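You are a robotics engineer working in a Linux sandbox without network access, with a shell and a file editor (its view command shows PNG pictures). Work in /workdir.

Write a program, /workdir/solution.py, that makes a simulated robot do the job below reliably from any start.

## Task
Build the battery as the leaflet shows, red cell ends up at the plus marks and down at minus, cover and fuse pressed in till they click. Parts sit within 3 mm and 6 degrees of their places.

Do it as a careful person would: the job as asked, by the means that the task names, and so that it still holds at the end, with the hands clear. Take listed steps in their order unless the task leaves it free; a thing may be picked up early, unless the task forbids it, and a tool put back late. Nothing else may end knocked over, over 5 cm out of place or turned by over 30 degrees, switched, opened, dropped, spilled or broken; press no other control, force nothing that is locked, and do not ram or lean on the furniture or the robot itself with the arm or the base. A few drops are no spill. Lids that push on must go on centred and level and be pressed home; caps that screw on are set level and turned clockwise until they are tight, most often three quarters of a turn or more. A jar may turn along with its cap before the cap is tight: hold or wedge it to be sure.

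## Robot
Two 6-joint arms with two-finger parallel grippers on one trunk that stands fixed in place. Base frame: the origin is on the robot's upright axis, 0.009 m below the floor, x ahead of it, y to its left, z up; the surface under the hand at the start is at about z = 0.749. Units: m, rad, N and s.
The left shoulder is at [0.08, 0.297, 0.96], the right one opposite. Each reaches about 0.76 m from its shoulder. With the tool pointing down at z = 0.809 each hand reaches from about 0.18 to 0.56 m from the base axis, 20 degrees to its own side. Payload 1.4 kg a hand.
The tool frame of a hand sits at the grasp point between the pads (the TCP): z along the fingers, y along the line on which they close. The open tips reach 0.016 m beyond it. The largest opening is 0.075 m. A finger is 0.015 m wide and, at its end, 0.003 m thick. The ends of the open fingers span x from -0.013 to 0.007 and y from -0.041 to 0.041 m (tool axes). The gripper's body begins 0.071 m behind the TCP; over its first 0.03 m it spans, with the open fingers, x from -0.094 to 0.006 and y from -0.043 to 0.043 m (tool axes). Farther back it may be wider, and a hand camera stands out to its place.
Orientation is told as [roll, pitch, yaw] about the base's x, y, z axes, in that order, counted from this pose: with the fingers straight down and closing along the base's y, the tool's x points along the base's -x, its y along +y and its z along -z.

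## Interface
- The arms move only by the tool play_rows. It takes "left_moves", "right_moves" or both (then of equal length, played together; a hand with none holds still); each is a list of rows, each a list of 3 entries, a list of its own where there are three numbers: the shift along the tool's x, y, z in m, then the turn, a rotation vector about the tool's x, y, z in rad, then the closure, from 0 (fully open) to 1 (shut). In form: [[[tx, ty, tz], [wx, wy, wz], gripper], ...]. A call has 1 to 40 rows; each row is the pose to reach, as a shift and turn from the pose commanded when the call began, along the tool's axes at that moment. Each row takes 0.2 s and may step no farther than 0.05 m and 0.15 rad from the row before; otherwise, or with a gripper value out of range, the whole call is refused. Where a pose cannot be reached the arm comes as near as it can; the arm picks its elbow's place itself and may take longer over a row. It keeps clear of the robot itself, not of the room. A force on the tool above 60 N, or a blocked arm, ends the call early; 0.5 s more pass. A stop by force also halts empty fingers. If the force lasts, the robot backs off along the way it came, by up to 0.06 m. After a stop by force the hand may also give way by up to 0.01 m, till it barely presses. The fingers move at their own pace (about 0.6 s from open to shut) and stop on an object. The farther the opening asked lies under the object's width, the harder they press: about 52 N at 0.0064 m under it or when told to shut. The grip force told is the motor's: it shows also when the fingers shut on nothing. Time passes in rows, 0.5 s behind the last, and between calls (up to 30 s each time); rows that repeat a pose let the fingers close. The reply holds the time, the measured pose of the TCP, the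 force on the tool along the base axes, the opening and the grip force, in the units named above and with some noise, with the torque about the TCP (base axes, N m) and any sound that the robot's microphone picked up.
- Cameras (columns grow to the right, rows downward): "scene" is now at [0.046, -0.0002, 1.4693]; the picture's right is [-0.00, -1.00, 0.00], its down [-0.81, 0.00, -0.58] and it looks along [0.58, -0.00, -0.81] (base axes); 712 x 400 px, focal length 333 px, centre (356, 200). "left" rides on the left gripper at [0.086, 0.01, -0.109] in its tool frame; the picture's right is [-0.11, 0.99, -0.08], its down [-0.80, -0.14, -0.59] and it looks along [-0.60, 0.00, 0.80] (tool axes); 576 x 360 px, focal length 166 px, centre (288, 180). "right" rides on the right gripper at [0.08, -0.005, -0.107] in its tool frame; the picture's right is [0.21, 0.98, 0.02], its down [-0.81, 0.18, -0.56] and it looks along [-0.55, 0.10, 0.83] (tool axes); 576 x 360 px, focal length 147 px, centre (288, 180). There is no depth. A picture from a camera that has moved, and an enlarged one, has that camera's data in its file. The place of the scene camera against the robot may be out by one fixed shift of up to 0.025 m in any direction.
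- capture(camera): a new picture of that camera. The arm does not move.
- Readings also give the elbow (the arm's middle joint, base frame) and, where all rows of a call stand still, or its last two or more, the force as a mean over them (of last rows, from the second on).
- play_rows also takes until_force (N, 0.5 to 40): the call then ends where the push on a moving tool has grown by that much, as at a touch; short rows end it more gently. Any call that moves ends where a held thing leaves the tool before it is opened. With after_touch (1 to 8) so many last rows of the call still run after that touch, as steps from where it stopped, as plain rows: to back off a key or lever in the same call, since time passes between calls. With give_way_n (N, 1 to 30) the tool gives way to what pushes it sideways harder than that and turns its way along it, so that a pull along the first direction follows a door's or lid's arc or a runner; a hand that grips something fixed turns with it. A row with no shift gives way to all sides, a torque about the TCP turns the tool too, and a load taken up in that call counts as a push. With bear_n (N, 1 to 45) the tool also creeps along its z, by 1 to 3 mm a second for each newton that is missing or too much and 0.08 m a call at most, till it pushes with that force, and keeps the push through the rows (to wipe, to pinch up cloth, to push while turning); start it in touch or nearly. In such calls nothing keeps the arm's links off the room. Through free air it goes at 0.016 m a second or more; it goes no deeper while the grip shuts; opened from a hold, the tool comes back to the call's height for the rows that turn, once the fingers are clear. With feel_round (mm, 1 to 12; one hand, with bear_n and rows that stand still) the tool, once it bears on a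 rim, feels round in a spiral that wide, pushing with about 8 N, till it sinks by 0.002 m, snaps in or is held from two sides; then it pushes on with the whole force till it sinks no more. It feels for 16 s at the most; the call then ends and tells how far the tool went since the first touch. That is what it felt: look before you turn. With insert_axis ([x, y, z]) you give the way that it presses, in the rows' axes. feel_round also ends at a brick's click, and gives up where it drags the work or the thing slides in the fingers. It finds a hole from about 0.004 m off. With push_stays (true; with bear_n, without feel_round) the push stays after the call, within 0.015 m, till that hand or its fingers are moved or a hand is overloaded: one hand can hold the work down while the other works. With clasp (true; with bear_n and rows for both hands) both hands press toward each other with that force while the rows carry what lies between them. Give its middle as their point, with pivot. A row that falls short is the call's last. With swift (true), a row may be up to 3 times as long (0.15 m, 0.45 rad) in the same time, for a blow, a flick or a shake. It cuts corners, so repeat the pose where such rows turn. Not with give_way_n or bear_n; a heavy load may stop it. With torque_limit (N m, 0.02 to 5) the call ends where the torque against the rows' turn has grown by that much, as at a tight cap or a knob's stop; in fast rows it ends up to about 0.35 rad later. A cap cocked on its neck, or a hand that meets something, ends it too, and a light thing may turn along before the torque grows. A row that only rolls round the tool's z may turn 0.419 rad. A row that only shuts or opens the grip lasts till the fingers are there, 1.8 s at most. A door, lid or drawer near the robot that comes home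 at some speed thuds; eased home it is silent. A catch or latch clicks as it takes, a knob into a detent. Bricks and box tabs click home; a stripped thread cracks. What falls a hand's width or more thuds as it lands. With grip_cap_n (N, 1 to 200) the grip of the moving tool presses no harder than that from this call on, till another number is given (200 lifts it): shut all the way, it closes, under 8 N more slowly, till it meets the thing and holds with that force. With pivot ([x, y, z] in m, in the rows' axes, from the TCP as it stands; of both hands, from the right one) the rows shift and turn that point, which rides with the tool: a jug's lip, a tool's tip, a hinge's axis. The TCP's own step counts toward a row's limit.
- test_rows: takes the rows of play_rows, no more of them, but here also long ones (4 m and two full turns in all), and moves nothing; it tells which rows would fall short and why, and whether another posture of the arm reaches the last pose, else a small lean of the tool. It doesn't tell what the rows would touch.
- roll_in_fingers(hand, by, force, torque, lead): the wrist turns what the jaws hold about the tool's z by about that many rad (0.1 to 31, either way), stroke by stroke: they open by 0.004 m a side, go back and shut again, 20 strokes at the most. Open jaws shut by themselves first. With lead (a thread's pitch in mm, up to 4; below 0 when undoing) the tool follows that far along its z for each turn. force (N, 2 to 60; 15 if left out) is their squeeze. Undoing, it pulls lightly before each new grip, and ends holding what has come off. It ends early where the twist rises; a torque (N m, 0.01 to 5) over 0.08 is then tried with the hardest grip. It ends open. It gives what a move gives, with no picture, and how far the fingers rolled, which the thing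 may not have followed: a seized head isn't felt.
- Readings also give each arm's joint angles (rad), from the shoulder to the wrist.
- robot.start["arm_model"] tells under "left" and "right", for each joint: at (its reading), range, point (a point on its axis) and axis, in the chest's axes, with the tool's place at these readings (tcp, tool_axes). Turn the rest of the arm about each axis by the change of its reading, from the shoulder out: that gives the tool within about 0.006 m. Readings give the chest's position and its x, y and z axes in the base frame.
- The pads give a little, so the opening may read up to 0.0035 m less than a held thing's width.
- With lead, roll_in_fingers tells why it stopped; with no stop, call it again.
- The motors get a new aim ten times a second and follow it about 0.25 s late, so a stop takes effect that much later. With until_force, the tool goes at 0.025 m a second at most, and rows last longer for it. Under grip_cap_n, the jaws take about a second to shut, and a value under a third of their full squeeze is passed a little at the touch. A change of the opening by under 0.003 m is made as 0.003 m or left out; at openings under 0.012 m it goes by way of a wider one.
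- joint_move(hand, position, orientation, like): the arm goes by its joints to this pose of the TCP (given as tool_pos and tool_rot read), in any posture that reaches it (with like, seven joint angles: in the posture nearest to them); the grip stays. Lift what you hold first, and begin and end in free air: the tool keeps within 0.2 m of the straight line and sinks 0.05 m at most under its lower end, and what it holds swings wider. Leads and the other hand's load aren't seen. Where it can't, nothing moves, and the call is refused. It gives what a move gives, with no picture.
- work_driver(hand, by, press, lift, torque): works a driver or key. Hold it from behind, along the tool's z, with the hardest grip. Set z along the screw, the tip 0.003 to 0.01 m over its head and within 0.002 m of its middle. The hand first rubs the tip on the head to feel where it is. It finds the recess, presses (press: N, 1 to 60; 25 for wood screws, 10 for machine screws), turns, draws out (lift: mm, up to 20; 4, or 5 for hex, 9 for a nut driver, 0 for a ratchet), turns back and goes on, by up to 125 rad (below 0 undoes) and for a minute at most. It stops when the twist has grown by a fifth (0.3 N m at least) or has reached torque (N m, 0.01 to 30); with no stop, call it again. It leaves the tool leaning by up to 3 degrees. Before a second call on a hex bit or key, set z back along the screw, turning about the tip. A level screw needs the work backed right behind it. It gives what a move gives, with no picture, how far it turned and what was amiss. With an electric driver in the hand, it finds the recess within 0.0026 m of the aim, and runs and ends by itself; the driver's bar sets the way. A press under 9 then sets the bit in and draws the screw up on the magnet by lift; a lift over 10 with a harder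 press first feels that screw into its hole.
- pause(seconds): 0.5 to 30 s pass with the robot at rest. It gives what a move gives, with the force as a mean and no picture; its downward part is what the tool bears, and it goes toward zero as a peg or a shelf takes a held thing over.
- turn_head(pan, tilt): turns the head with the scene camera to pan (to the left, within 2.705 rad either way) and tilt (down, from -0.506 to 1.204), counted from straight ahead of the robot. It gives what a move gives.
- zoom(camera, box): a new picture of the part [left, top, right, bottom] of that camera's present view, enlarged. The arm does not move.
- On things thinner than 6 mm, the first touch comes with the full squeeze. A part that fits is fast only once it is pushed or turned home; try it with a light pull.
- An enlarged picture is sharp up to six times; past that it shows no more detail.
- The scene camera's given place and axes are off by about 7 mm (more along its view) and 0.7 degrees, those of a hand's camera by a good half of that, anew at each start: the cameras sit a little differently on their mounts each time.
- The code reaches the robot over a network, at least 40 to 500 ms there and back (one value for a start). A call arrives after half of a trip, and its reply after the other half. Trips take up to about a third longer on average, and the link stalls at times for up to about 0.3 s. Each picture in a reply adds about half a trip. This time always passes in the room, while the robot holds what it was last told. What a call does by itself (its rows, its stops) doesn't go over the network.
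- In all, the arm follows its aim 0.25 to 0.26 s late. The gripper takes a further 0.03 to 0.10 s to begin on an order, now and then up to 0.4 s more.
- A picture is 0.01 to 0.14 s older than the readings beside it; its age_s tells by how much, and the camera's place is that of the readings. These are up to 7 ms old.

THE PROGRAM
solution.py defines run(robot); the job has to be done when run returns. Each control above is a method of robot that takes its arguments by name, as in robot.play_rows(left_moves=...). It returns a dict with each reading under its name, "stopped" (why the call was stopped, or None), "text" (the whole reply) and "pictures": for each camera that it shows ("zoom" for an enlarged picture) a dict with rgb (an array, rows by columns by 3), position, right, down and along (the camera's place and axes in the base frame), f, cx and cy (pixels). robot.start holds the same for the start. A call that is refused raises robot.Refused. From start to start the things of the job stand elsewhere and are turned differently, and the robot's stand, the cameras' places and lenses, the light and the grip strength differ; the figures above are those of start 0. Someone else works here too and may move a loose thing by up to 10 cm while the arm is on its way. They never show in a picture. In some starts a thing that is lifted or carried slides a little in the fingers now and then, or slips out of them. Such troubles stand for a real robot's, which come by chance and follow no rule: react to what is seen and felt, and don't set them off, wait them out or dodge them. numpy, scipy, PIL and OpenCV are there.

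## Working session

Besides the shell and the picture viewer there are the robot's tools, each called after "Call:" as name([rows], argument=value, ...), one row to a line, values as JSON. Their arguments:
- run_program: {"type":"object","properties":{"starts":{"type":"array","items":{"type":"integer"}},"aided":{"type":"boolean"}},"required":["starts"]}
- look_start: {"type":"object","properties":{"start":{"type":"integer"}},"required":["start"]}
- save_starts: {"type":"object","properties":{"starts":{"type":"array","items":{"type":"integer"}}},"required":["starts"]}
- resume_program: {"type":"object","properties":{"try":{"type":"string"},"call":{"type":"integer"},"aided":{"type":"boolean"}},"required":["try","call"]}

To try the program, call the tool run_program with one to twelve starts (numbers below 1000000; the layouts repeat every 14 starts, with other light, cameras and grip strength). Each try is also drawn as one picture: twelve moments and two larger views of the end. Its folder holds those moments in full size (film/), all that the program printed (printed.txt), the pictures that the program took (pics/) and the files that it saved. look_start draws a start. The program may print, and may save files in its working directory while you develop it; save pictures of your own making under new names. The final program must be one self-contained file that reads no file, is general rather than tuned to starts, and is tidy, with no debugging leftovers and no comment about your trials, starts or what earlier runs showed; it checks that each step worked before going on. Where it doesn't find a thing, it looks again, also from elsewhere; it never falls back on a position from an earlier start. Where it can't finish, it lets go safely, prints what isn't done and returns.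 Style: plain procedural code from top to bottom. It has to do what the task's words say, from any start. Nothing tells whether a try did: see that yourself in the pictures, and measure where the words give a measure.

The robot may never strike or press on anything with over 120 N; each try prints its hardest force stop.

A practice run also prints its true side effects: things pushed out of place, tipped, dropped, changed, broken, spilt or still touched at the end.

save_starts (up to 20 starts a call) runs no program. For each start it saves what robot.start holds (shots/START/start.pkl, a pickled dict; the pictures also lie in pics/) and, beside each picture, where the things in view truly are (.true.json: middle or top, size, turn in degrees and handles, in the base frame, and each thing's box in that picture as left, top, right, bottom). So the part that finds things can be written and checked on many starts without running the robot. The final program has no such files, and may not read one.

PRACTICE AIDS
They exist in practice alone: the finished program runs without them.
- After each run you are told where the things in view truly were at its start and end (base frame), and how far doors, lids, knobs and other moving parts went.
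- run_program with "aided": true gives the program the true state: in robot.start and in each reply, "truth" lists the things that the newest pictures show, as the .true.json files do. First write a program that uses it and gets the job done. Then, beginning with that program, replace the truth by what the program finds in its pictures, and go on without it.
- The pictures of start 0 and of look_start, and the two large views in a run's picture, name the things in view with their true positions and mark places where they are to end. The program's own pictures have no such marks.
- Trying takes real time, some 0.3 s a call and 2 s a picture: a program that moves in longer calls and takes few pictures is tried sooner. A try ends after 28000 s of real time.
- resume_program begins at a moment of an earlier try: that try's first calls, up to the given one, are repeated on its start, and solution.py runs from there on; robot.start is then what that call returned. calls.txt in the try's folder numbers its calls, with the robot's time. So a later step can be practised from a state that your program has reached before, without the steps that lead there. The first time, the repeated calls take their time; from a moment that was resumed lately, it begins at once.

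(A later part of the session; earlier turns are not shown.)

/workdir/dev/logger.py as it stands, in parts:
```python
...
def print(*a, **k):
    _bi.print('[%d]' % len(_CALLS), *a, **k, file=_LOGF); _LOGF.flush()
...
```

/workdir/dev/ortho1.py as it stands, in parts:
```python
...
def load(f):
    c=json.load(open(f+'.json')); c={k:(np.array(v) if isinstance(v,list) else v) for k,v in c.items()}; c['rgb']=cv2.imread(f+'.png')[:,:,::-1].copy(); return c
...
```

```bash
cd /workdir && cat src/3_vision.py src/4_calib.py
```

```text
# ---------------------------------------------------------------- cameras and edges

def camera_pose(picture):
    axes = np.c_[picture["right"], picture["down"], picture["along"]]
    return np.array(picture["position"], float), Rotation.from_matrix(axes).as_matrix()


def nudged(pose, x):
    """The pose shifted by x[:3] and turned about itself by x[3:6]."""
    return pose[0] + x[:3], turn(x[3:6]) @ pose[1]


def hand_camera(hand, pose):
    return compose(pose, nudged(ARM[hand]["mount"], ARM[hand]["mount_error"]))


def project(view, points):
    d = (np.asarray(points, float) - view["pose"][0]) @ view["pose"][1]
    return view["centre"] + view["f"] * d[..., :2] / np.maximum(d[..., 2:], 1e-4)


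def on_level(view, pixels, z):
    """Where the rays of these pixels meet the height z."""
    flat = (np.asarray(pixels, float) - view["centre"]) / view["f"]
    rays = np.concatenate([flat, np.ones_like(flat[..., :1])], -1) @ view["pose"][1].T
    return view["pose"][0] + rays * (z - view["pose"][0][2]) / np.minimum(rays[..., 2:], -1e-3)


def as_view(picture, camera):
    """A picture with the best known pose of its camera."""
    view = {"camera": camera, "f": picture["f"], "centre": np.array([picture["cx"], picture["cy"]]),
            "image": cv2.GaussianBlur(picture["rgb"].astype(np.float32), (0, 0), 0.8)}
    if camera == "scene":
        view["pose"] = KIT.setdefault("camera", camera_pose(picture))
    else:
        view["q"] = ARM[camera]["q"] = inverse(camera, compose(camera_pose(picture), invert(ARM[camera]["mount"])))
        view["pose"] = hand_camera(camera, true_pose(camera))
    return view


def whole_view(camera, pose=None):
    if camera == "scene":
        return {"pose": KIT["camera"], "f": KIT["f"], "centre": np.array([356.0, 200.0])}
    return {"pose": hand_camera(camera, pose or true_pose(camera)), "f": ARM[camera]["f"], "centre": np.array([288.0, 180.0])}


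def look(robot, camera, points):
    """An enlarged picture that holds the given points."""
    view = whole_view(camera)
    size = 2 * view["centre"]
    pixels = np.clip(project(view, points), 0, size)
    half = size / 2 * min(1.0, max(1 / 6, *(np.ptp(pixels, axis=0) / size)))
    middle = np.clip((pixels.min(0) + pixels.max(0)) / 2, half, size - half)
    box = [int(round(c)) for c in (*(middle - half), *(middle + half))]
    return as_view(robot.zoom(camera=camera, box=box)["pictures"]["zoom"], camera)


def sample(image, pixels):
    at = (pixels - 0.5).astype(np.float32)
    return cv2.remap(image, at[..., 0], at[..., 1], cv2.INTER_LINEAR, borderMode=cv2.BORDER_REPLICATE)


def in_picture(view, pixels, border=2):
    return np.all((pixels > border) & (pixels < np.array(view["image"].shape[1::-1]) - border), axis=-1)


# An outline has a row for each of its points: place, direction (the inside is on its left), and how the
# colour changes from inside to outside (zeros where any change will do).

def circle(x, y, z, radius, n=16, change=(0, 0, 0)):
    a = (np.arange(n) + 0.5) * 2 * np.pi / n
    return np.c_[x + radius * np.cos(a), y + radius * np.sin(a), np.full(n, z), -np.sin(a), np.cos(a), np.zeros(n),
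                 np.tile(change, (n, 1))]


def line(a, b, step=4.0, change=(0, 0, 0)):
    a, b = np.array(a, float), np.array(b, float)
    n = max(2, int(norm(b - a) / step))
    return np.c_[a + np.outer((np.arange(n) + 0.5) / n, b - a), np.tile(np.r_[unit(b - a), change], (n, 1))]


def rectangle(x, y, z, dx, dy, step=4.0, change=(0, 0, 0)):
    c = [(x + dx, y - dy, z), (x + dx, y + dy, z), (x - dx, y + dy, z), (x - dx, y - dy, z)]
    return np.vstack([line(c[i], c[(i + 1) % 4], step, change) for i in range(4)])


def at(pose, millimetres):
    """Points given in a part's own millimetres, in the base frame."""
    return pose[0] + KIT["scale"] * np.asarray(millimetres, float) @ pose[1].T


def within(pose, points):
    """Points of the base frame, in a part's own millimetres."""
    return (points - pose[0]) @ pose[1] / KIT["scale"]


def corners(low, high):
    return np.array(list(itertools.product(*zip(low, high))), float)


def placed(outline, pose):
    return np.c_[at(pose, outline[:, :3]), outline[:, 3:6] @ pose[1].T, outline[:, 6:]]


def find_edges(view, outline, reach):
    """Searches across the outline. Gives the edge pixels, their normals and how well each was seen."""
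    pixels = project(view, outline[:, :3])
    along = project(view, outline[:, :3] + 1e-4 * outline[:, 3:6]) - pixels
    along /= np.linalg.norm(along, axis=1, keepdims=True) + 1e-12
    across = np.c_[-along[:, 1], along[:, 0]]
    offsets = np.arange(-reach - 1.5, reach + 1.6, 0.5)
    grid = pixels[:, None] + offsets[None, :, None] * across[:, None]
    profile = sum(sample(view["image"], grid + k * along[:, None]) for k in (-1.2, 0, 1.2)) / 3
    slope, offsets, change = profile[:, 2:] - profile[:, :-2], offsets[1:-1], outline[:, 6:9]
    slope = np.where(change.any(1)[:, None], np.einsum("nok,nk->no", slope, change), np.linalg.norm(slope, axis=2) / 1.7)
    peaks = (slope[:, 1:-1] >= slope[:, :-2]) & (slope[:, 1:-1] > slope[:, 2:])
    score = np.sqrt(np.maximum(slope[:, 1:-1] * peaks - 1.0, 0)) * np.exp(-0.5 * (offsets[1:-1] / (0.8 * reach)) ** 2)
    k, i = score.argmax(1) + 1, np.arange(len(outline))
    a, b, c = slope[i, k - 1], slope[i, k], slope[i, k + 1]
    found = offsets[k] + 0.25 * np.clip((a - c) / np.minimum(a - 2 * b + c, -1e-6), -1, 1)
    weight = np.clip((b - 1.5) / 5.0, 0, 1) * (score.max(1) > 0) * in_picture(view, pixels)
    return pixels + found[:, None] * across, across, weight


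def fit_edges(model, spread, reaches=(6, 4, 3, 2), start=None):
    """Finds the x, expected within spread of zero, at which model(x) lies on the pictures' edges.

    model(x) lists (view, outline, which of its points can be seen). Gives x, its covariance, which
    points are in sight and which lie on an edge.
    """
    spread = np.array(spread, float)
    x = np.zeros(len(spread)) if start is None else np.array(start, float)
    for reach in reaches:
        parts = model(x)
        edges = [find_edges(view, outline, reach) for view, outline, _ in parts]
        shown = np.concatenate([seen & in_picture(view, project(view, outline[:, :3])) for view, outline, seen in parts])
        weight = np.concatenate([e[2] for e in edges]) * shown

        def misses(y):
            return np.concatenate([((project(view, outline[:, :3]) - e[0]) * e[1]).sum(1)
                                   for (view, outline, _), e in zip(model(y), edges)])

        miss = misses(x)
        J = np.stack([(misses(x + d) - miss) / 1e-3 for d in np.diag(spread * 1e-3)], 1)
        step = np.zeros(len(x))
        for width in (1.2, 0.8, 0.5, 0.4, 0.4):
            w = weight / (1 + ((miss + J @ step) / (width * reach)) ** 2) ** 2
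            H = J.T @ (J * w[:, None]) + np.eye(len(x))
            step = -np.linalg.solve(H, J.T @ (w * miss) + x / spread)
        x = x + step * spread
    hits = (np.abs(miss + J @ step) < 0.5 * reach) & (weight > 0.2)
    KIT["last_fit"] = (model(x), shown, hits)  # DEV
    return x, np.linalg.inv(H) * np.outer(spread, spread), shown, hits


# ---------------------------------------------------------------- the kit board and the calibration

POCKETS = [(u, v) for u in (11, -11) for v in (44, 22, 0, -22, -44)]
TABLE_GUESS = 0.745
LABEL_U, BASE_TOP = -72.2, 26.0
BRIGHTER, DARKER = (0.33, 0.33, 0.33), (-0.33, -0.33, -0.33)
LABEL = np.vstack([circle(LABEL_U + u, v + 0.3, 0.7, 9.18, 16, (0, 1, 0)) for u, v in POCKETS]
                  + [rectangle(LABEL_U, 0.3, 0.7, 25.1, 58.1, 5, (-1, 0, 0))])
POCKET_RIMS = np.vstack([circle(u, v, BASE_TOP, 10.1, 16, BRIGHTER) for u, v in POCKETS])
BASE_EDGE = rectangle(0, 0, BASE_TOP, 23.6, 56.7, 4, DARKER)
BOARD_EDGE = line((-140.2, 300, 0.4), (-140.2, -300, 0.4), 10, (0, 0, -1))


def landmarks(view):
    """The board's outlines. Of the pockets' rims only the near halves are sharp; the far ones show a chamfer."""
    near = np.cross(within(KIT["board"], view["pose"][0]) - POCKET_RIMS[:, :3], POCKET_RIMS[:, 3:6])[:, 2] > 0
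    return np.vstack([LABEL, POCKET_RIMS[near], BASE_EDGE, BOARD_EDGE])


def label_guesses(view, board, reach, turns, step):
    """Where the label may be within reach (mm) of its place on the given board: pixels of its corners."""
    u, v = np.meshgrid(np.arange(-reach - 36, reach + 37, step), np.arange(-reach - 70, reach + 71, step), indexing="ij")
    flat = sample(cv2.GaussianBlur(view["image"][..., 1], (0, 0), 0.8), project(view, at(board, np.stack([u + LABEL_U, v, 0 * u], -1))))
    a, b = np.meshgrid(np.arange(-36, 37, step), np.arange(-70, 71, step), indexing="ij")
    guesses = []
    for size, angle in itertools.product((0.92, 0.96, 1.0, 1.04, 1.08), turns):
        s, t = (a * np.cos(angle) + b * np.sin(angle)) / size, (b * np.cos(angle) - a * np.sin(angle)) / size
        white = (np.abs(s) < 25) & (np.abs(t) < 58)
        for pu, pv in POCKETS:
            white &= np.hypot(s - pu, t - pv) > 9.2
        _, score, _, (j, i) = cv2.minMaxLoc(cv2.matchTemplate(flat, cv2.GaussianBlur(white.astype(np.float32), (0, 0), 0.7), cv2.TM_CCOEFF_NORMED))
        middle = np.array([u[i, 0] + 36 + LABEL_U, v[0, j] + 70, 0])
        guesses.append((score, project(view, at(board, middle + size * corners((-25, -58, 0), (25, 58, 0)) @ rz(angle).T))))
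    guesses.sort(key=lambda g: -g[0])
    return [pixels for _, pixels in guesses[:3]]


def locate_camera(view, reach=90, turns=np.radians(np.arange(-12, 13, 3))):
    """The camera's pose against the board, from a rough guess: (pose, covariance, share of edges met)."""
    spread = np.array([0.02] * 3 + [0.1] * 3)
    board = KIT["board"]
    label, outline = at(board, corners((LABEL_U - 25, -58, 0), (LABEL_U + 25, 58, 0))), placed(landmarks(view), board)

    def fit(start, reaches):
        x, cover, shown, hits = fit_edges(lambda x: [(dict(view, pose=nudged(view["pose"], x)), outline, True)],
                                          3 * spread, reaches, start)
        return x, cover, hits.sum() / max(shown.sum(), 200)

    fits = []
    for pixels in label_guesses(view, board, reach, turns, 2.0):
        x = least_squares(lambda x: np.r_[(project(dict(view, pose=nudged(view["pose"], x)), label) - pixels).ravel() / 6,
                                          x / spread], np.zeros(6)).x
        x = fit(x, (8, 6, 4, 3))[0]
        column = np.r_[22 * KIT["scale"] * board[1][:, 1], 0, 0, 0]
        fits += [fit(x + k * column, (4, 3, 2, 2)) for k in range(-2, 3)]
        if max(f[2] for f in fits) > 0.7:
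            break
    x, cover, share = max(fits, key=lambda f: f[2])
    return nudged(view["pose"], x), cover, share


def slid(pose, x):
    """The pose shifted by x[:2] and turned by x[2] on the level."""
    return pose[0] + [x[0], x[1], 0], rz(x[2]) @ pose[1]


def find_board(robot):
    """Looks for the label anywhere in front of the robot, and sets the board and the scene camera by it."""
    ahead = np.array([0.55, -0.05, TABLE_GUESS + 0.012]), np.eye(3)
    view = look(robot, "scene", at(ahead, corners((-200, -380, 0), (150, 380, 0))))
    for pixels in label_guesses(view, ahead, 260, np.radians(np.arange(-24, 25, 4)), 2.0):
        points = on_level(view, pixels, ahead[0][2])
        R = rz(heading(points[2] - points[0]) - np.pi / 2)
        rough = KIT["board"] = at((points.mean(0), R), (-LABEL_U, 0, 0)), R
        camera, _, share = locate_camera(view, 30)
        print("board", share)  # DEV
        if share > 0.55:
            p, R = compose(view["pose"], compose(invert(camera), rough))
            board = on_level(view, project(view, p), ahead[0][2]), rz(heading(R[:, 0]))
            KIT.update(board=board, camera=compose(board, compose(invert(rough), camera)))
            return True
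    return False


FINGER_END = np.array([0.005, 0.001, 0.0153])
TERM_SPREAD = np.array([[0.025, 0.008, 0.008, 0.035, 0.02, 0.05], [0, 0.0005, 0.0015, 0.004, 0.015, 0]])
MOUNT_SPREAD = np.array([0.003] * 3 + [0.007] * 3)
LABEL_VIEWS = [(0.06, 0.28, 0.2, 0.5, 0.0), (0.1, 0.16, 0.0, 0.2, 0.6), (0.0, 0.17, 0.0, 0.55, 1.2),
               (0.04, 0.17, -0.8, 0.55, 0.0), (0.02, 0.17, 0.0, 0.75, 0.0), (0.1, 0.2, 0.0, 0.2, -1.0)]
JOINT_SCATTER = np.array([0.001, 0.001, 0.001, 0.002, 0.003, 0.003])


def sight_fingertips(view, hand):
    """Notes the directions in which the hand's camera sees the ends of its own fingers."""
    arm, pose = ARM[hand], true_pose(hand)
    shade = 2 * view["image"][..., 0] - view["image"][..., 2]
    pixels = np.stack(np.indices(shade.shape)[::-1], -1) + 0.5
    for side in (-1, 1):
        end = (FINGER_END + [0, arm["width"] / 2, 0]) * [1, side, 1]
        tip, behind = project(view, [pose[0] + pose[1] @ end, pose[0] + pose[1] @ (end - [0.002, -0.002 * side, 0.02])])
        near = np.linalg.norm(pixels - tip, axis=-1) < 0.09 * view["f"]
        dark = pixels[near & (shade < np.percentile(shade[near], (5, 50)).mean())]
        depth = (dark - tip) @ unit(tip - behind)
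        if len(dark) > 30 and depth.max() < 0.075 * view["f"]:
            arm["tips"].append((end, (dark[depth > depth.max() - 0.006 * view["f"]].mean(0) - view["centre"]) / view["f"]))


def sight_label(view, hand):
    """Notes where the hand's camera is against the board at these joint angles."""
    pose, cover, share = locate_camera(view)
    print("sight", hand, round(share, 2))  # DEV
    if share > 0.4:
        ARM[hand]["sightings"].append((view["q"], pose, cover))


def calibrate():
    """Fits the board's place and size, the joints' errors and the cameras' mounts to all that was sighted."""
    origin = KIT["board"][0]
    arm_spread = np.r_[TERM_SPREAD.ravel(), MOUNT_SPREAD]
    spread = np.r_[0.03, 0.03, 0.03, 0.03, 0.05, arm_spread, arm_spread]

    def corrected(pose, x):
        return origin + x[:3] + (1 + x[4]) * rz(x[3]) @ (pose[0] - origin), rz(x[3]) @ pose[1]

    weights = {hand: [] for hand in ARM}
    for hand, arm in ARM.items():
        for q, _, cover in arm["sightings"]:
            J = jacobian(hand, q, arm["mount"][0]) * JOINT_SCATTER
            weights[hand].append(np.linalg.inv(np.linalg.cholesky(2 * cover + J @ J.T)))

    def misses(y):
        x, out = y * spread, [y]
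        for (hand, arm), own in zip(ARM.items(), x[5:].reshape(2, -1)):
            terms, mount = USUAL_TERMS + own[:12].reshape(2, 6), nudged(arm["mount"], own[12:])
            for (q, pose, _), W in zip(arm["sightings"], weights[hand]):
                a, b = compose(forward(hand, q + joint_error(terms, q)), mount), corrected(pose, x)
                out.append(W @ np.r_[a[0] - b[0], turn_vector(a[1] @ b[1].T)])
            out += [(project({"pose": mount, "f": 1, "centre": 0}, end) - seen) / 0.002 for end, seen in arm["tips"]]
        return np.concatenate(out)

    x = least_squares(misses, least_squares(misses, np.zeros(len(spread))).x, loss="cauchy", f_scale=4).x * spread
    KIT["cal"] = misses(x / (spread + 1e-12))[len(x):]  # DEV
    KIT.update(board=corrected(KIT["board"], x), camera=corrected(KIT["camera"], x), scale=KIT["scale"] * (1 + x[4]))
    for arm, own in zip(ARM.values(), x[5:].reshape(2, -1)):
        arm.update(terms=USUAL_TERMS + own[:12].reshape(2, 6), mount_error=own[12:], local=np.zeros(6),
                   sightings=[(q, corrected(pose, x), cover) for q, pose, cover in arm["sightings"]])
    print("calibrated", KIT["board"][0], np.degrees(heading(KIT["board"][1][:, 0])).round(2), round(KIT["scale"] * 1000, 4), KIT["cal"].std().round(2))  # DEV


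def sight_board(robot, views):
    """Shows the label to each hand's camera from several sides, and calibrates."""
    label = at(KIT["board"], (LABEL_U, 0, 0))
    for hand, side in SIDE.items():
        out = unit((label - shoulder(hand)) * [1, 1, 0])
        for back, height, swing, lean, roll in views:
            poses = [(label - d * out + height * UP, tool_axes(heading(out) + side * swing, lean, side * roll))
                     for d in np.arange(back, 0.4, 0.02)]
            glide(robot, {hand: [motor_angles(hand, next((p for p in poses if reachable(hand, p)), poses[-1]))]})
            sight_label(look(robot, hand, at(KIT["board"], corners((-130, -100, 0), (60, 100, 0)))), hand)
        glide(robot, {hand: [rest_angles(hand)]})
    calibrate()
    return all(len(arm["sightings"]) >= 3 for arm in ARM.values())


def sight_fingers(robot):
    """Shows each hand's camera its fingers over the bare table."""
    glide(robot, {hand: [motor_angles(hand, (np.array([0.24, 0.27 * side, 0.88]), DOWN))] for hand, side in SIDE.items()})
    for hand, opening in itertools.product(SIDE, (0.02, FULL_OPENING)):
        set_opening(robot, hand, opening)
        p, R = true_pose(hand)
        sight_fingertips(look(robot, hand, p + corners((0, -0.06, -0.01), (0, 0.06, 0.02)) @ R.T), hand)
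    glide(robot, {hand: [rest_angles(hand)] for hand in SIDE})
```

```bash
cd /workdir && cat src/5_shapes.py src/6_find.py; cat build.sh dev/logger.py dev/util.py dev/replay.py dev/t_find.py
```

```text
# ---------------------------------------------------------------- shapes

# A part's z points up as it is built in, and its y runs along the battery.

def prism(x, y, radius, low, high):
    return np.vstack([circle(x, y, z, radius, 12)[:, :3] for z in (low, high)])


def block(x, y, dx, dy, low, high):
    return corners((x - dx, y - dy, low), (x + dx, y + dy, high))


BOARD_THICKNESS, HANDLE_V, HANDLE_TOP = 12.0, 289.0, 36.0
COVER_TOP, SOCKET_TOP = 70.0, 77.5
FIXTURES = ([block(0, 0, 23.5, 56.5, 0, BASE_TOP), block(0, 0, 26.5, 59.5, 0, 17.5), block(0, 0, 33, 66, 0, 6),
             block(0, 64, 8, 5, 0, 14), block(-100, -180, 6, 13, 0, 8), block(0, 0, 140, 300, -BOARD_THICKNESS, 0)]
            + [block(0, v, 58, 5, HANDLE_TOP - 8, HANDLE_TOP) for v in (-HANDLE_V, HANDLE_V)]
            + [block(u, v, 25, 4, 0, 8) for u in (-20, 70) for v in (-146, -234)]
            + [prism(u, v + 50 * k, 14, 0, 14) for u, v, n in ((-110, 105, 4), (-65, 130, 3), (-20, 105, 3)) for k in range(n)])
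SOLIDS = {"cell": [prism(0, 0, 9, -32.2, 32.2)],
          "spacer": [block(0, 0, 23.5, 56.5, 0, 10.5), prism(0, 33, 2, 10.5, 17.5), prism(0, -33, 2, 10.5, 17.5)],
          "contact board": [block(0, 0, 21, 54, 0, 1.6), block(0, 0, 8, 16, 1.6, 10.6)],
          "cover": [block(0, 0, 26.3, 59.3, 0, COVER_TOP), block(0, 0, 6.3, 13.2, COVER_TOP, SOCKET_TOP)],
          "fuse": [block(0, 0, 2.4, 9.4, 7, 18.9), block(0, 4.7, 0.5, 2.8, 0, 7), block(0, -4.7, 0.5, 2.8, 0, 7)]}
TEAL, ORANGE, GREEN, BLUE = np.array([[-0.7, 0.7, 0], [0.8, -0.4, -0.4], [-0.5, 1, -0.5], [-0.4, -0.4, 0.8]])
ANY = np.zeros(3)


def outward(outline, eye, middle):
    """Turns the outline's directions so that, seen from the eye, the middle is on its inside."""
    sign = np.sign((np.cross(outline[:, 3:6], eye - outline[:, :3]) * (outline[:, :3] - middle)).sum(1))
    return np.c_[outline[:, :3], outline[:, 3:6] * sign[:, None], outline[:, 6:]]


def block_outline(solid, eye, step, change, creases=False):
    ends, lines = (solid.min(0), solid.max(0)), []
    facing = eye < ends[0], eye > ends[1]
    for axis, i, j in itertools.product(range(3), (0, 1), (0, 1)):
        a, b = (axis + 1) % 3, (axis + 2) % 3
        points = np.array(ends)
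        points[:, a], points[:, b] = ends[i][a], ends[j][b]
        if facing[i][a] != facing[j][b] or (creases and facing[i][a]):
            lines.append(line(*points, step, ANY if facing[i][a] == facing[j][b] else change))
    return outward(np.vstack(lines), eye, solid.mean(0))


def cell_outline(eye, red):
    """The outline of a cell whose red end is at its top (red = 1) or at its bottom (red = -1)."""
    near_end, edge = np.sign(eye[2]), np.arccos(9 / max(norm(eye[:2]), 10))
    lines = []
    for side in (-1, 1):
        x, y, _ = rz(heading(eye) + side * edge) @ [9, 0, 0]
        lines += [line((x, y, -31 * red), (x, y, 24 * red), 3, -TEAL), line((x, y, 25 * red), (x, y, 31.5 * red), 3, TEAL)]
        rim = circle(0, 0, 32.25 * side, 8.75, 24, TEAL * side * red)
        toward = rim[:, :2] @ eye[:2] > 0
        lines.append(rim[~toward if side == near_end and abs(eye[2]) > 32.5 else toward])
    band = circle(0, 0, 24.5 * red, 9, 24, -TEAL)
    disc = circle(0, 0, 32.5 * near_end, 4.0 if near_end == red else 7.2, 16, -TEAL * near_end * red)
    return np.vstack([outward(np.vstack(lines), eye, np.zeros(3)), outward(disc, eye, (0, 0, 32.5 * near_end)),
                      outward(band[band[:, :2] @ unit(eye[:2]) > 2], eye, (0, 0, -1000 * red))])


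def part_outline(part, eye):
    """The edges that the part shows to an eye at this place in its own frame."""
    kind, solids = part["kind"], SOLIDS[part["kind"]]
    if kind == "cell":
        return cell_outline(eye, part["red"])
    if kind == "spacer":
        return np.vstack([block_outline(solids[0], eye, 4, -ORANGE)]
                         + [circle(u, v, 10.5, 6.0, 10, (1, 0, -0.5)) for u, v in POCKETS])
    if kind == "contact board":
        return np.vstack([block_outline(solids[0], eye, 3, -GREEN), block_outline(solids[1], eye, 3, (0, 1, 0))]
                         + [rectangle(u, v, 1.7, 3.8, 8.2, 5, GREEN) for u in (-14.6, 14.6) for v in range(-40, 41, 20)])
    if kind == "cover":
        return np.vstack([block_outline(solids[0], eye, 4, ANY, True), block_outline(solids[1], eye, 2, ANY),
                          rectangle(0, 0, SOCKET_TOP, 2.15, 8.65, 2, BRIGHTER)])
    return np.vstack([block_outline(solids[0], eye, 1.5, -BLUE)] + [block_outline(s, eye, 1.5, ANY) for s in solids[1:]])


def solids_of(parts):
    return [at(part["pose"], solid) for part in parts for solid in SOLIDS[part["kind"]]]


def fixtures():
    return [at(KIT["board"], solid) for solid in FIXTURES]


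def others(part):
    return [other for other in KIT["loose"] + KIT["built"] if other is not part]


def finger(side, opening, sections):
    return np.array([(x, side * (opening / 2 + y), z) for z, low, high, thick in sections for x in (low, high) for y in (0, thick)])


def gripper_solids(hand, opening):
    """The fingers, the body and the camera, in the tool's frame."""
    sections = [(0.016, -0.003, 0.005, 0.003), (-0.006, -0.013, 0.007, 0.005), (-0.071, -0.094, 0.007, 0.02)]
    camera = ARM[hand]["mount"][0]
    return ([finger(side, opening, sections[k:k + 2]) for k in (0, 1) for side in (-1, 1)]
            + [corners((-0.094, -0.045, -0.18), (0.006, 0.045, -0.071)), corners(camera - 0.015, camera + 0.015),
               np.vstack([corners(camera - 0.012, camera), corners((0, -0.012, -0.16), (0.006, 0.012, -0.14))])])


def arm_solids(hand, camera):
    """What of this arm can stand in the way of that camera."""
    q, (p, R) = ARM[hand]["q"], true_pose(hand)
    solids = [p + solid @ R.T for solid in gripper_solids(hand, ARM[hand]["width"])]
    if camera == hand:
        return solids[:5]
    joint = shoulder(hand)
    for length, angle in ((UPPER_ARM, q[1]), (FOREARM, q[1] + q[2] - CRANK), (WRIST, q[1:4].sum())):
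        axes = rz(q[0]) @ ry(angle)
        solids.append(joint + corners((-0.045, -0.045, -0.04), (0.045, 0.045, length + 0.04)) @ axes.T)
        joint = joint + length * axes[:, 2]
    return solids


def hidden(eye, points, solids, behind=False):
    """Which points have one of the convex solids between them and the eye, or also behind them."""
    rays = eye - points
    rays /= np.linalg.norm(rays, axis=1, keepdims=True)
    out = np.zeros(len(points), bool)
    for solid in solids:
        if np.linalg.norm(np.cross(solid.mean(0) - points, rays), axis=1).min() > norm(np.ptp(solid, axis=0)) * 0.7:
            continue
        planes = ConvexHull(solid).equations
        rate = rays @ planes[:, :3].T + 1e-12
        t = -(points @ planes[:, :3].T + planes[:, 3] + 2e-4) / rate
        enter, leave = np.where(rate < 0, t, -1).max(1), np.where(rate > 0, t, 9).min(1)
        out |= (leave > enter) & (behind | (leave > 0)) & (enter < np.linalg.norm(eye - points, axis=1))
    return out


def floor_height(points):
    """The height of the board, or beside it of the table, under these points."""
    u, v, _ = np.moveaxis(within(KIT["board"], np.asarray(points)), -1, 0)
    return KIT["board"][0][2] - KIT["scale"] * BOARD_THICKNESS * ((np.abs(u) > 140) | (np.abs(v) > 300))


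# ---------------------------------------------------------------- finding and measuring the parts

FLAT, ON_SIDE, ON_END, UPSIDE_DOWN = np.eye(3), ry(np.pi / 2), rx(np.pi / 2), ry(np.pi)
FACES = {"cell": [FLAT, ON_SIDE], "spacer": [FLAT], "contact board": [FLAT], "cover": [FLAT, ON_SIDE, ON_END],
         "fuse": [ON_SIDE, UPSIDE_DOWN, FLAT, ON_END]}
ON_RAILS = ("spacer", "contact board")
SEARCH = {"cell": (4, 2.0, 26), "spacer": (14, 2.0, 32), "contact board": (20, 2.2, 42), "cover": (18, 3.0, 48),
          "fuse": (4, 1.0, 7)}    # the size of the patch of colour, and the step and span of the search around it
LYING = (0.003, 0.003, 0.0003, 0.01, 0.01, 0.08)    # how far a part may be from where it is thought to be
PROPPED = (0.004, 0.004, 0.003, 0.06, 0.06, 0.08)


def fit_part(views, part, spread, reaches=(6, 4, 3, 2), slack=0.0):
    """Fits the part's pose to the pictures. With slack, each camera is also set right by the board's landmarks.

    Gives the pose, the cameras' corrections, and the numbers of the part's outline points met and missed.
    """
    pieces = []
    for k, view in enumerate(views):
        eye = view["pose"][0]
        screens = fixtures() + solids_of(others(part) + [part]) + [s for hand in ARM for s in arm_solids(hand, view["camera"])]
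        outline = part_outline(part, within(part["pose"], eye))
        points = at(part["pose"], outline[:, :3])
        pieces.append((k, True, outline, ~hidden(eye, points, screens)))
        if slack:
            outline = placed(landmarks(view), KIT["board"])
            pieces.append((k, False, outline, ~hidden(eye, outline[:, :3], screens)))
    sway = [np.diag([0.0005] * 3 + [0.001] * 3) if view["camera"] == "scene" else
            jacobian(view["camera"], view["q"], ARM[view["camera"]]["mount"][0]) * [0.003, 0.003, 0.004, 0.006, 0.006, 0.006]
            for view in views]

    def model(x):
        moved = [dict(view, pose=nudged(view["pose"], S @ y)) for view, S, y in zip(views, sway, x[6:].reshape(-1, 6))] or views
        return [(moved[k], placed(outline, nudged(part["pose"], x)) if own else outline, seen) for k, own, outline, seen in pieces]

    x, _, shown, hits = fit_edges(model, np.r_[spread, np.full(6 * len(views) * (slack > 0), slack)], reaches)
    own = np.concatenate([np.full(len(outline), own) for _, own, outline, _ in pieces])
    return (nudged(part["pose"], x), [S @ y for S, y in zip(sway, x[6:].reshape(-1, 6))],
            (hits & own).sum(), (shown & own & ~hits).sum())


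def likeness(view, kind):
    """How much each pixel has the colour of this kind of part."""
    r, g, b = np.moveaxis(view["image"] + 12, -1, 0)
    if kind == "cell":
        return np.minimum((g - r) / (g + r), 0.5) * (b - r > 0.4 * (g - r)) * (b - r < 1.45 * (g - r))
    if kind == "cover":
        return -np.log(np.clip(view["image"].max(-1), 40, 150))
    return {"spacer": (r - g) / (r + g), "contact board": (g - np.maximum(r, b)) / (g + b), "fuse": (b - g) / (b + g + 60)}[kind]


def covered(view, solids, margin):
    """The pixels that these solids take up."""
    mask = np.zeros(view["image"].shape[:2], np.uint8)
    for solid in solids:
        cv2.fillConvexPoly(mask, cv2.convexHull(np.clip(project(view, solid), -9999, 9999).astype(np.int32)), 1)
    return cv2.dilate(mask, np.ones((2 * margin + 1,) * 2, np.uint8)) > 0


def likely_places(views, kind, size, height):
    """A grid at this height (mm) over board and table: its points, and how each stands out in the kind's colour."""
    u, v = np.meshgrid(np.arange(-260, 200, 2.0), np.arange(-350, 380, 2.0))
    points = at(KIT["board"], np.stack([u, v, 0 * u], -1))
    points[..., 2] = floor_height(points) + height * KIT["scale"]
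    values = []
    for view in views:
        blur = size * KIT["scale"] * view["f"] / norm(view["pose"][0] - KIT["board"][0])
        image = likeness(view, kind)
        image[covered(view, fixtures()[:2] + solids_of(others(None)), 3)] = np.median(image)
        image = cv2.GaussianBlur(image, (0, 0), blur)
        image -= cv2.morphologyEx(image, cv2.MORPH_OPEN, np.ones((2 * int(4 * blur) + 1,) * 2, np.uint8))
        pixels = project(view, points)
        values.append(sample(image, pixels) * in_picture(view, pixels, 3 * blur))
    return points.reshape(-1, 3), np.max(values, 0).ravel()


def try_poses(view, part, places, face, step):
    """The part in its likeliest poses with its middle at one of the places, on this face and turned any way."""
    middle = SOLIDS[part["kind"]][0].mean(0)
    eye, found = view["pose"][0], []
    turns = [0] if part["kind"] == "cell" and face is FLAT else np.radians(np.arange(0, 180 if abs(face[2, 2]) > 0.5 else 360, 5))
    for R in [rz(angle) @ face for angle in turns]:
        pose = at((places.mean(0), R), -middle), R
        outline = placed(part_outline(part, within(pose, eye)), pose)
        outline = outline[~hidden(eye, outline[:, :3], solids_of([dict(part, pose=pose)]))][::2]
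        across = np.cross(outline[:, 3:6], unit(eye - pose[0]))
        across *= 0.7 * step * KIT["scale"] / (np.linalg.norm(across, axis=1, keepdims=True) + 1e-9)
        across = project(view, outline[:, :3] + across) - project(view, outline[:, :3])
        pixels = project(view, outline[:, :3] + (places - places.mean(0))[:, None])
        slope = sample(view["image"], pixels + across) - sample(view["image"], pixels - across)
        slope = np.where(outline[:, 6:].any(1), (slope * outline[:, 6:]).sum(-1), np.abs(slope).mean(-1))
        scores = (np.clip(slope / 20, 0, 1) - 0.3).sum(1)
        found.append((scores.max(), shifted(pose, places[scores.argmax()] - places.mean(0))))
    return [dict(part, pose=pose) for _, pose in sorted(found, key=lambda f: -f[0])[:3]]


def checked(view, part):
    """The part with its pose refined by the picture, or None if it is not there."""
    pose, _, met, missed = fit_part([view], part, PROPPED if part["kind"] in ON_RAILS else LYING, (5, 4, 3, 3))
    return dict(part, pose=pose, met=met, missed=missed) if met > max(20, (4 if part["kind"] in ON_RAILS else 1.7) * missed) else None


def resting_height(kind, R):
    """How high (mm) the middle of the part's main body is when it lies turned so."""
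    heights = [(solid @ R.T)[:, 2] for solid in SOLIDS[kind]]
    return heights[0].mean() - np.concatenate(heights).min()


def best_view(views, point):
    return min(views, key=lambda view: np.abs(project(view, point) / view["image"].shape[1::-1] - 0.5).max())


def find_part(views, kind):
    """One more part of this kind than those that are known, or None."""
    size, step, span = SEARCH[kind]
    level = resting_height(kind, FACES[kind][0])
    points, values = likely_places(views, kind, size, level)
    u, v = np.meshgrid(*[np.arange(-span, span, step)] * 2)
    found = []
    for _ in range(6):
        peak = points[values.argmax()]
        values[np.linalg.norm(points - peak, axis=1) < 1.3 * span * KIT["scale"]] = 0
        view = best_view(views, peak)
        for face in FACES[kind]:
            height = resting_height(kind, face) + (6 if kind in ON_RAILS else 0)
            places = on_level(view, project(view, peak), peak[2] + (height - level) * KIT["scale"])
            places = places + np.c_[u.ravel(), v.ravel(), 0 * u.ravel()] * KIT["scale"]
            places[:, 2] = floor_height(places) + height * KIT["scale"]
            for red in (1, -1) if kind == "cell" and face is FLAT else (1,):
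                found += [checked(view, part) for part in try_poses(view, {"kind": kind, "red": red}, places, face, step)]
            best = max(filter(None, found), key=lambda part: part["met"] - 2 * part["missed"], default=None)
            sure = best is not None and best["met"] > 2.5 * best["missed"]
            if sure and kind == "cell":
                break
        if sure:
            break
    return best


def count(kind):
    return sum(part["kind"] == kind for part in others(None))


def take_stock(views):
    """Brings the list of loose parts up to date: the known ones are checked, the missing ones sought."""
    for part in list(KIT["loose"]):
        still = checked(best_view(views, part["pose"][0]), part)
        KIT["loose"] = [other for other in KIT["loose"] if other is not part] + [still] * (still is not None)
    for kind in ("spacer", "contact board", "cell", "cover", "fuse"):
        while count(kind) < (len(POCKETS) if kind == "cell" else 1):
            part = find_part(views, kind)
            if part is None:
                break
            KIT["loose"].append(part)


#!/bin/bash
# build.sh [extra files]: dev build with logger;  build.sh final: clean build
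cd /workdir
cat src/*.py > dev/sol.py
if [ "$1" = final ]; then grep -v '# DEV$' dev/sol.py > solution.py; else cat dev/sol.py "$@" dev/logger.py > solution.py; fi
python3 -m py_compile solution.py

# ---- development logging wrapper
import pickle as _pickle, time as _time, traceback as _tb, builtins as _bi
_LOGF = open('log.txt', 'w')
_CALLS = []
def print(*a, **k):
    _bi.print('[%d]' % len(_CALLS), *a, **k, file=_LOGF); _LOGF.flush()
np.set_printoptions(precision=4, suppress=True, linewidth=200)
class _Log:
    def __init__(s, r):
        s._r = r; s.start = r.start; s.Refused = r.Refused; s._f = open('calls.pkl', 'wb'); s._put('start', {}, r.start)
    def _put(s, n, k, r):
        d = {a: b for a, b in r.items() if a != 'pictures'}
        d['pictures'] = {c: {a: b for a, b in p.items() if a != 'rgb'} for c, p in r.get('pictures', {}).items()}
        _pickle.dump((n, k, d, _time.time()), s._f); s._f.flush()
    def __getattr__(s, n):
        def f(**k):
            r = getattr(s._r, n)(**k); _CALLS.append(n); s._put(n, k, r); return r
        return f
_run = run
def run(robot):
    t = _time.time()
    try:
        _run(_Log(robot))
    except Exception:
        print(_tb.format_exc()); _bi.print(_tb.format_exc()[-500:])
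    _bi.print('real s', round(_time.time() - t), 'cpu', round(_time.process_time()))
import pickle,glob,json,numpy as np,cv2,os
np.set_printoptions(precision=4,suppress=True,linewidth=200)
def calls(run):
    f=open(f'{run}/calls.pkl','rb');L=[]
    while True:
        try: L.append(pickle.load(f))
        except EOFError: return L
def pic(run,i):
    f=[g for g in glob.glob(f'{run}/pics/{i:03d}_*.png')][0]
    c=json.load(open(f[:-4]+'.json'))
    c={k:(np.array(v) if isinstance(v,list) else v) for k,v in c.items()}
    c['rgb']=cv2.imread(f)[:,:,::-1].copy()
    return c
def pics(run):
    """my call number -> file"""
    L=calls(run); F=sorted(glob.glob(f'{run}/pics/*.png'),key=lambda f:int(os.path.basename(f).split('_')[0]))
    idx=[i for i,c in enumerate(L) if i>0 and c[2]['pictures']]
    F=F[len(F)-len(idx):] if idx else []
    return dict(zip(idx,F))
_P={}
def pic(run,i):
    if run not in _P: _P[run]=(pics(run),calls(run))
    P,L=_P[run]
    c=dict(list(L[i][2]['pictures'].values())[0]); c['rgb']=cv2.imread(P[i])[:,:,::-1].copy(); c['name']=L[i][1]['camera']
    return c
import sys; sys.path.insert(0,'/workdir/dev')
from util import *
import sol
from sol import *
class Fake:
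    def __init__(s,run): s.start=calls(run)[0][2]
def show(view,outlines,name='a.png',sc=2,hits=None):
    im=cv2.resize(view['image'][:,:,::-1].clip(0,255).astype(np.uint8),None,fx=sc,fy=sc,interpolation=cv2.INTER_CUBIC)
    for k,p in enumerate(project(view,outlines[:,:3])):
        if np.abs(p).max()<5000: cv2.circle(im,tuple(((p*sc-.5)*16).astype(int)),16,(0,255,255) if hits is None or hits[k] else (255,0,255),-1,cv2.LINE_AA,4)
    if name: cv2.imwrite(name,im)
    return im
def truth(run,upto=10**9):
    T={}
    for c in calls(run)[:upto]:
        t=c[2].get('truth',[])
        if isinstance(t,dict): t=t.get('things',sum([v['things'] if isinstance(v,dict) else v for v in t.values()],[]))
        for x in t: T.setdefault((x['name'],tuple(np.round(x['centre'],2))),x)
    return list(T.values())
def true_board(run):
    b=[t for t in truth(run) if t['name']=='battery kit board'][0]
    s=b['size'][0]/.6
    return np.array([b['centre'][0],b['centre'][1],b['foot_top_z'][0]+.012*s]),s,b['yaw']+90
def begin(run):
    L=calls(run); set_up(Fake(run))
    KIT.update(scale=0.001,f=L[0][2]['pictures']['scene']['f'])
    as_view(pic(run,5),'scene')
    keep=sol.look; sol.look=lambda r,c,p: as_view(pic(run,6),'scene')
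    find_board(None); sol.look=keep
    return L
RUNS=[f'runs/010_start{i}' for i in (0,1,2,3,5,7,8,9,10,11,12,13)]
def draw_parts(v,parts,sc=1):
    O=[]
    for p in parts:
        o=placed(part_outline(p,within(p['pose'],v['pose'][0])),p['pose']);O.append(o[~hidden(v['pose'][0],o[:,:3],solids_of(parts))])
    return show(v,np.vstack(O),None,sc)
from replay import *
import time
S=pickle.load(open('dev/scenes.pkl','rb'));ims=[]
N={'cell':'battery cell','spacer':'cell spacer','contact board':'contact board','cover':'battery cover','fuse':'blade fuse'}
for run,(K,V) in S.items():
    if sys.argv[1:] and run.split('start')[1] not in sys.argv[1:]: continue
    set_up(Fake(run));KIT.update(K,loose=[],built=[]);take_readings(calls(run)[4][2])
    t=time.time();take_stock(V[2:]);t=time.time()-t
    out=[]
    if '010' in run:
        p,s,yaw=true_board(run);T=truth(run)
    for part in KIT['loose']:
        pts=np.vstack(SOLIDS[part['kind']]);c=within(KIT['board'],at(part['pose'],(pts.min(0)+pts.max(0))/2))
        e=min([norm(((np.array(x['centre'])-p)@rz(np.radians(yaw))/s*1000-c)[:2]) for x in T if x['name']==N[part['kind']]]) if '010' in run else 0
        out.append(f"{part['kind'][:3] if part['kind']!='cell' else '+-'[part['red']<0]}{'' if part['pose'][1][2,2]>.9 else 'L'}{e:.0f}({100*part['met']//(part['met']+part['missed'])})")
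    print(run[-7:],f'{t:.0f}s',len(out),*out)
    pickle.dump(KIT['loose'],open(run+'/loose.pkl','wb'));ims.append(draw_parts(V[1],KIT['loose'],1))
if len(ims)<=4: cv2.imwrite('a.png',np.vstack(ims))
```

View /workdir/start0/pics/000_scene.png

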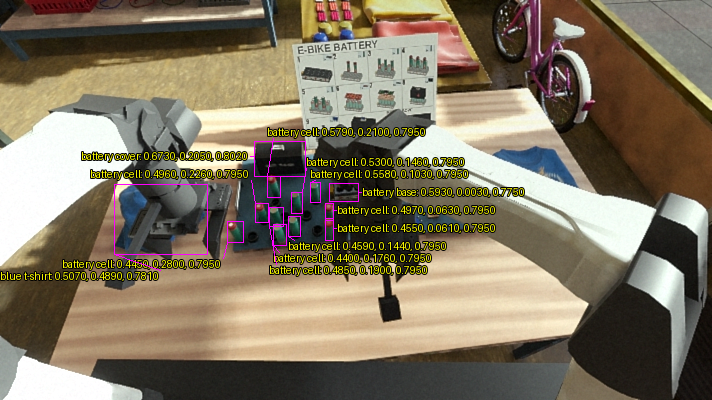

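```bash
cd /workdir && cat > dev/x.py <<'E'
from replay import *
S=pickle.load(open('dev/scenes.pkl','rb'))
ims=[]
for run,(K,V) in S.items():
    im=V[1]['image'][:,:,::-1].clip(0,255).astype(np.uint8).copy()
    cv2.putText(im,run.split('start')[1],(10,40),0,1.3,(0,255,255),3)
    ims.append(cv2.resize(im,(640,360),interpolation=cv2.INTER_AREA))
    print(run,[v['image'].shape for v in V],[round(v['f']) for v in V])
while len(ims)%3: ims.append(0*ims[0])
cv2.imwrite('a.png',np.vstack([np.hstack(ims[i:i+3]) for i in range(0,len(ims),3)]))
E
python3 dev/x.py | head -3; nproc; free -g
```

```text
runs/010_start0 [(400, 712, 3), (400, 712, 3), (400, 712, 3), (400, 712, 3), (400, 712, 3)] [333, 718, 840, 887, 930]
runs/010_start1 [(400, 712, 3), (400, 712, 3), (400, 712, 3), (400, 712, 3), (400, 712, 3)] [253, 717, 918, 962, 999]
runs/010_start2 [(400, 712, 3), (400, 712, 3), (400, 712, 3), (400, 712, 3), (400, 712, 3)] [276, 717, 890, 910, 928]
2
               total        used        free      shared  buff/cache   available
Mem:               3           0           3           0           0           3
Swap:              0           0           0
```

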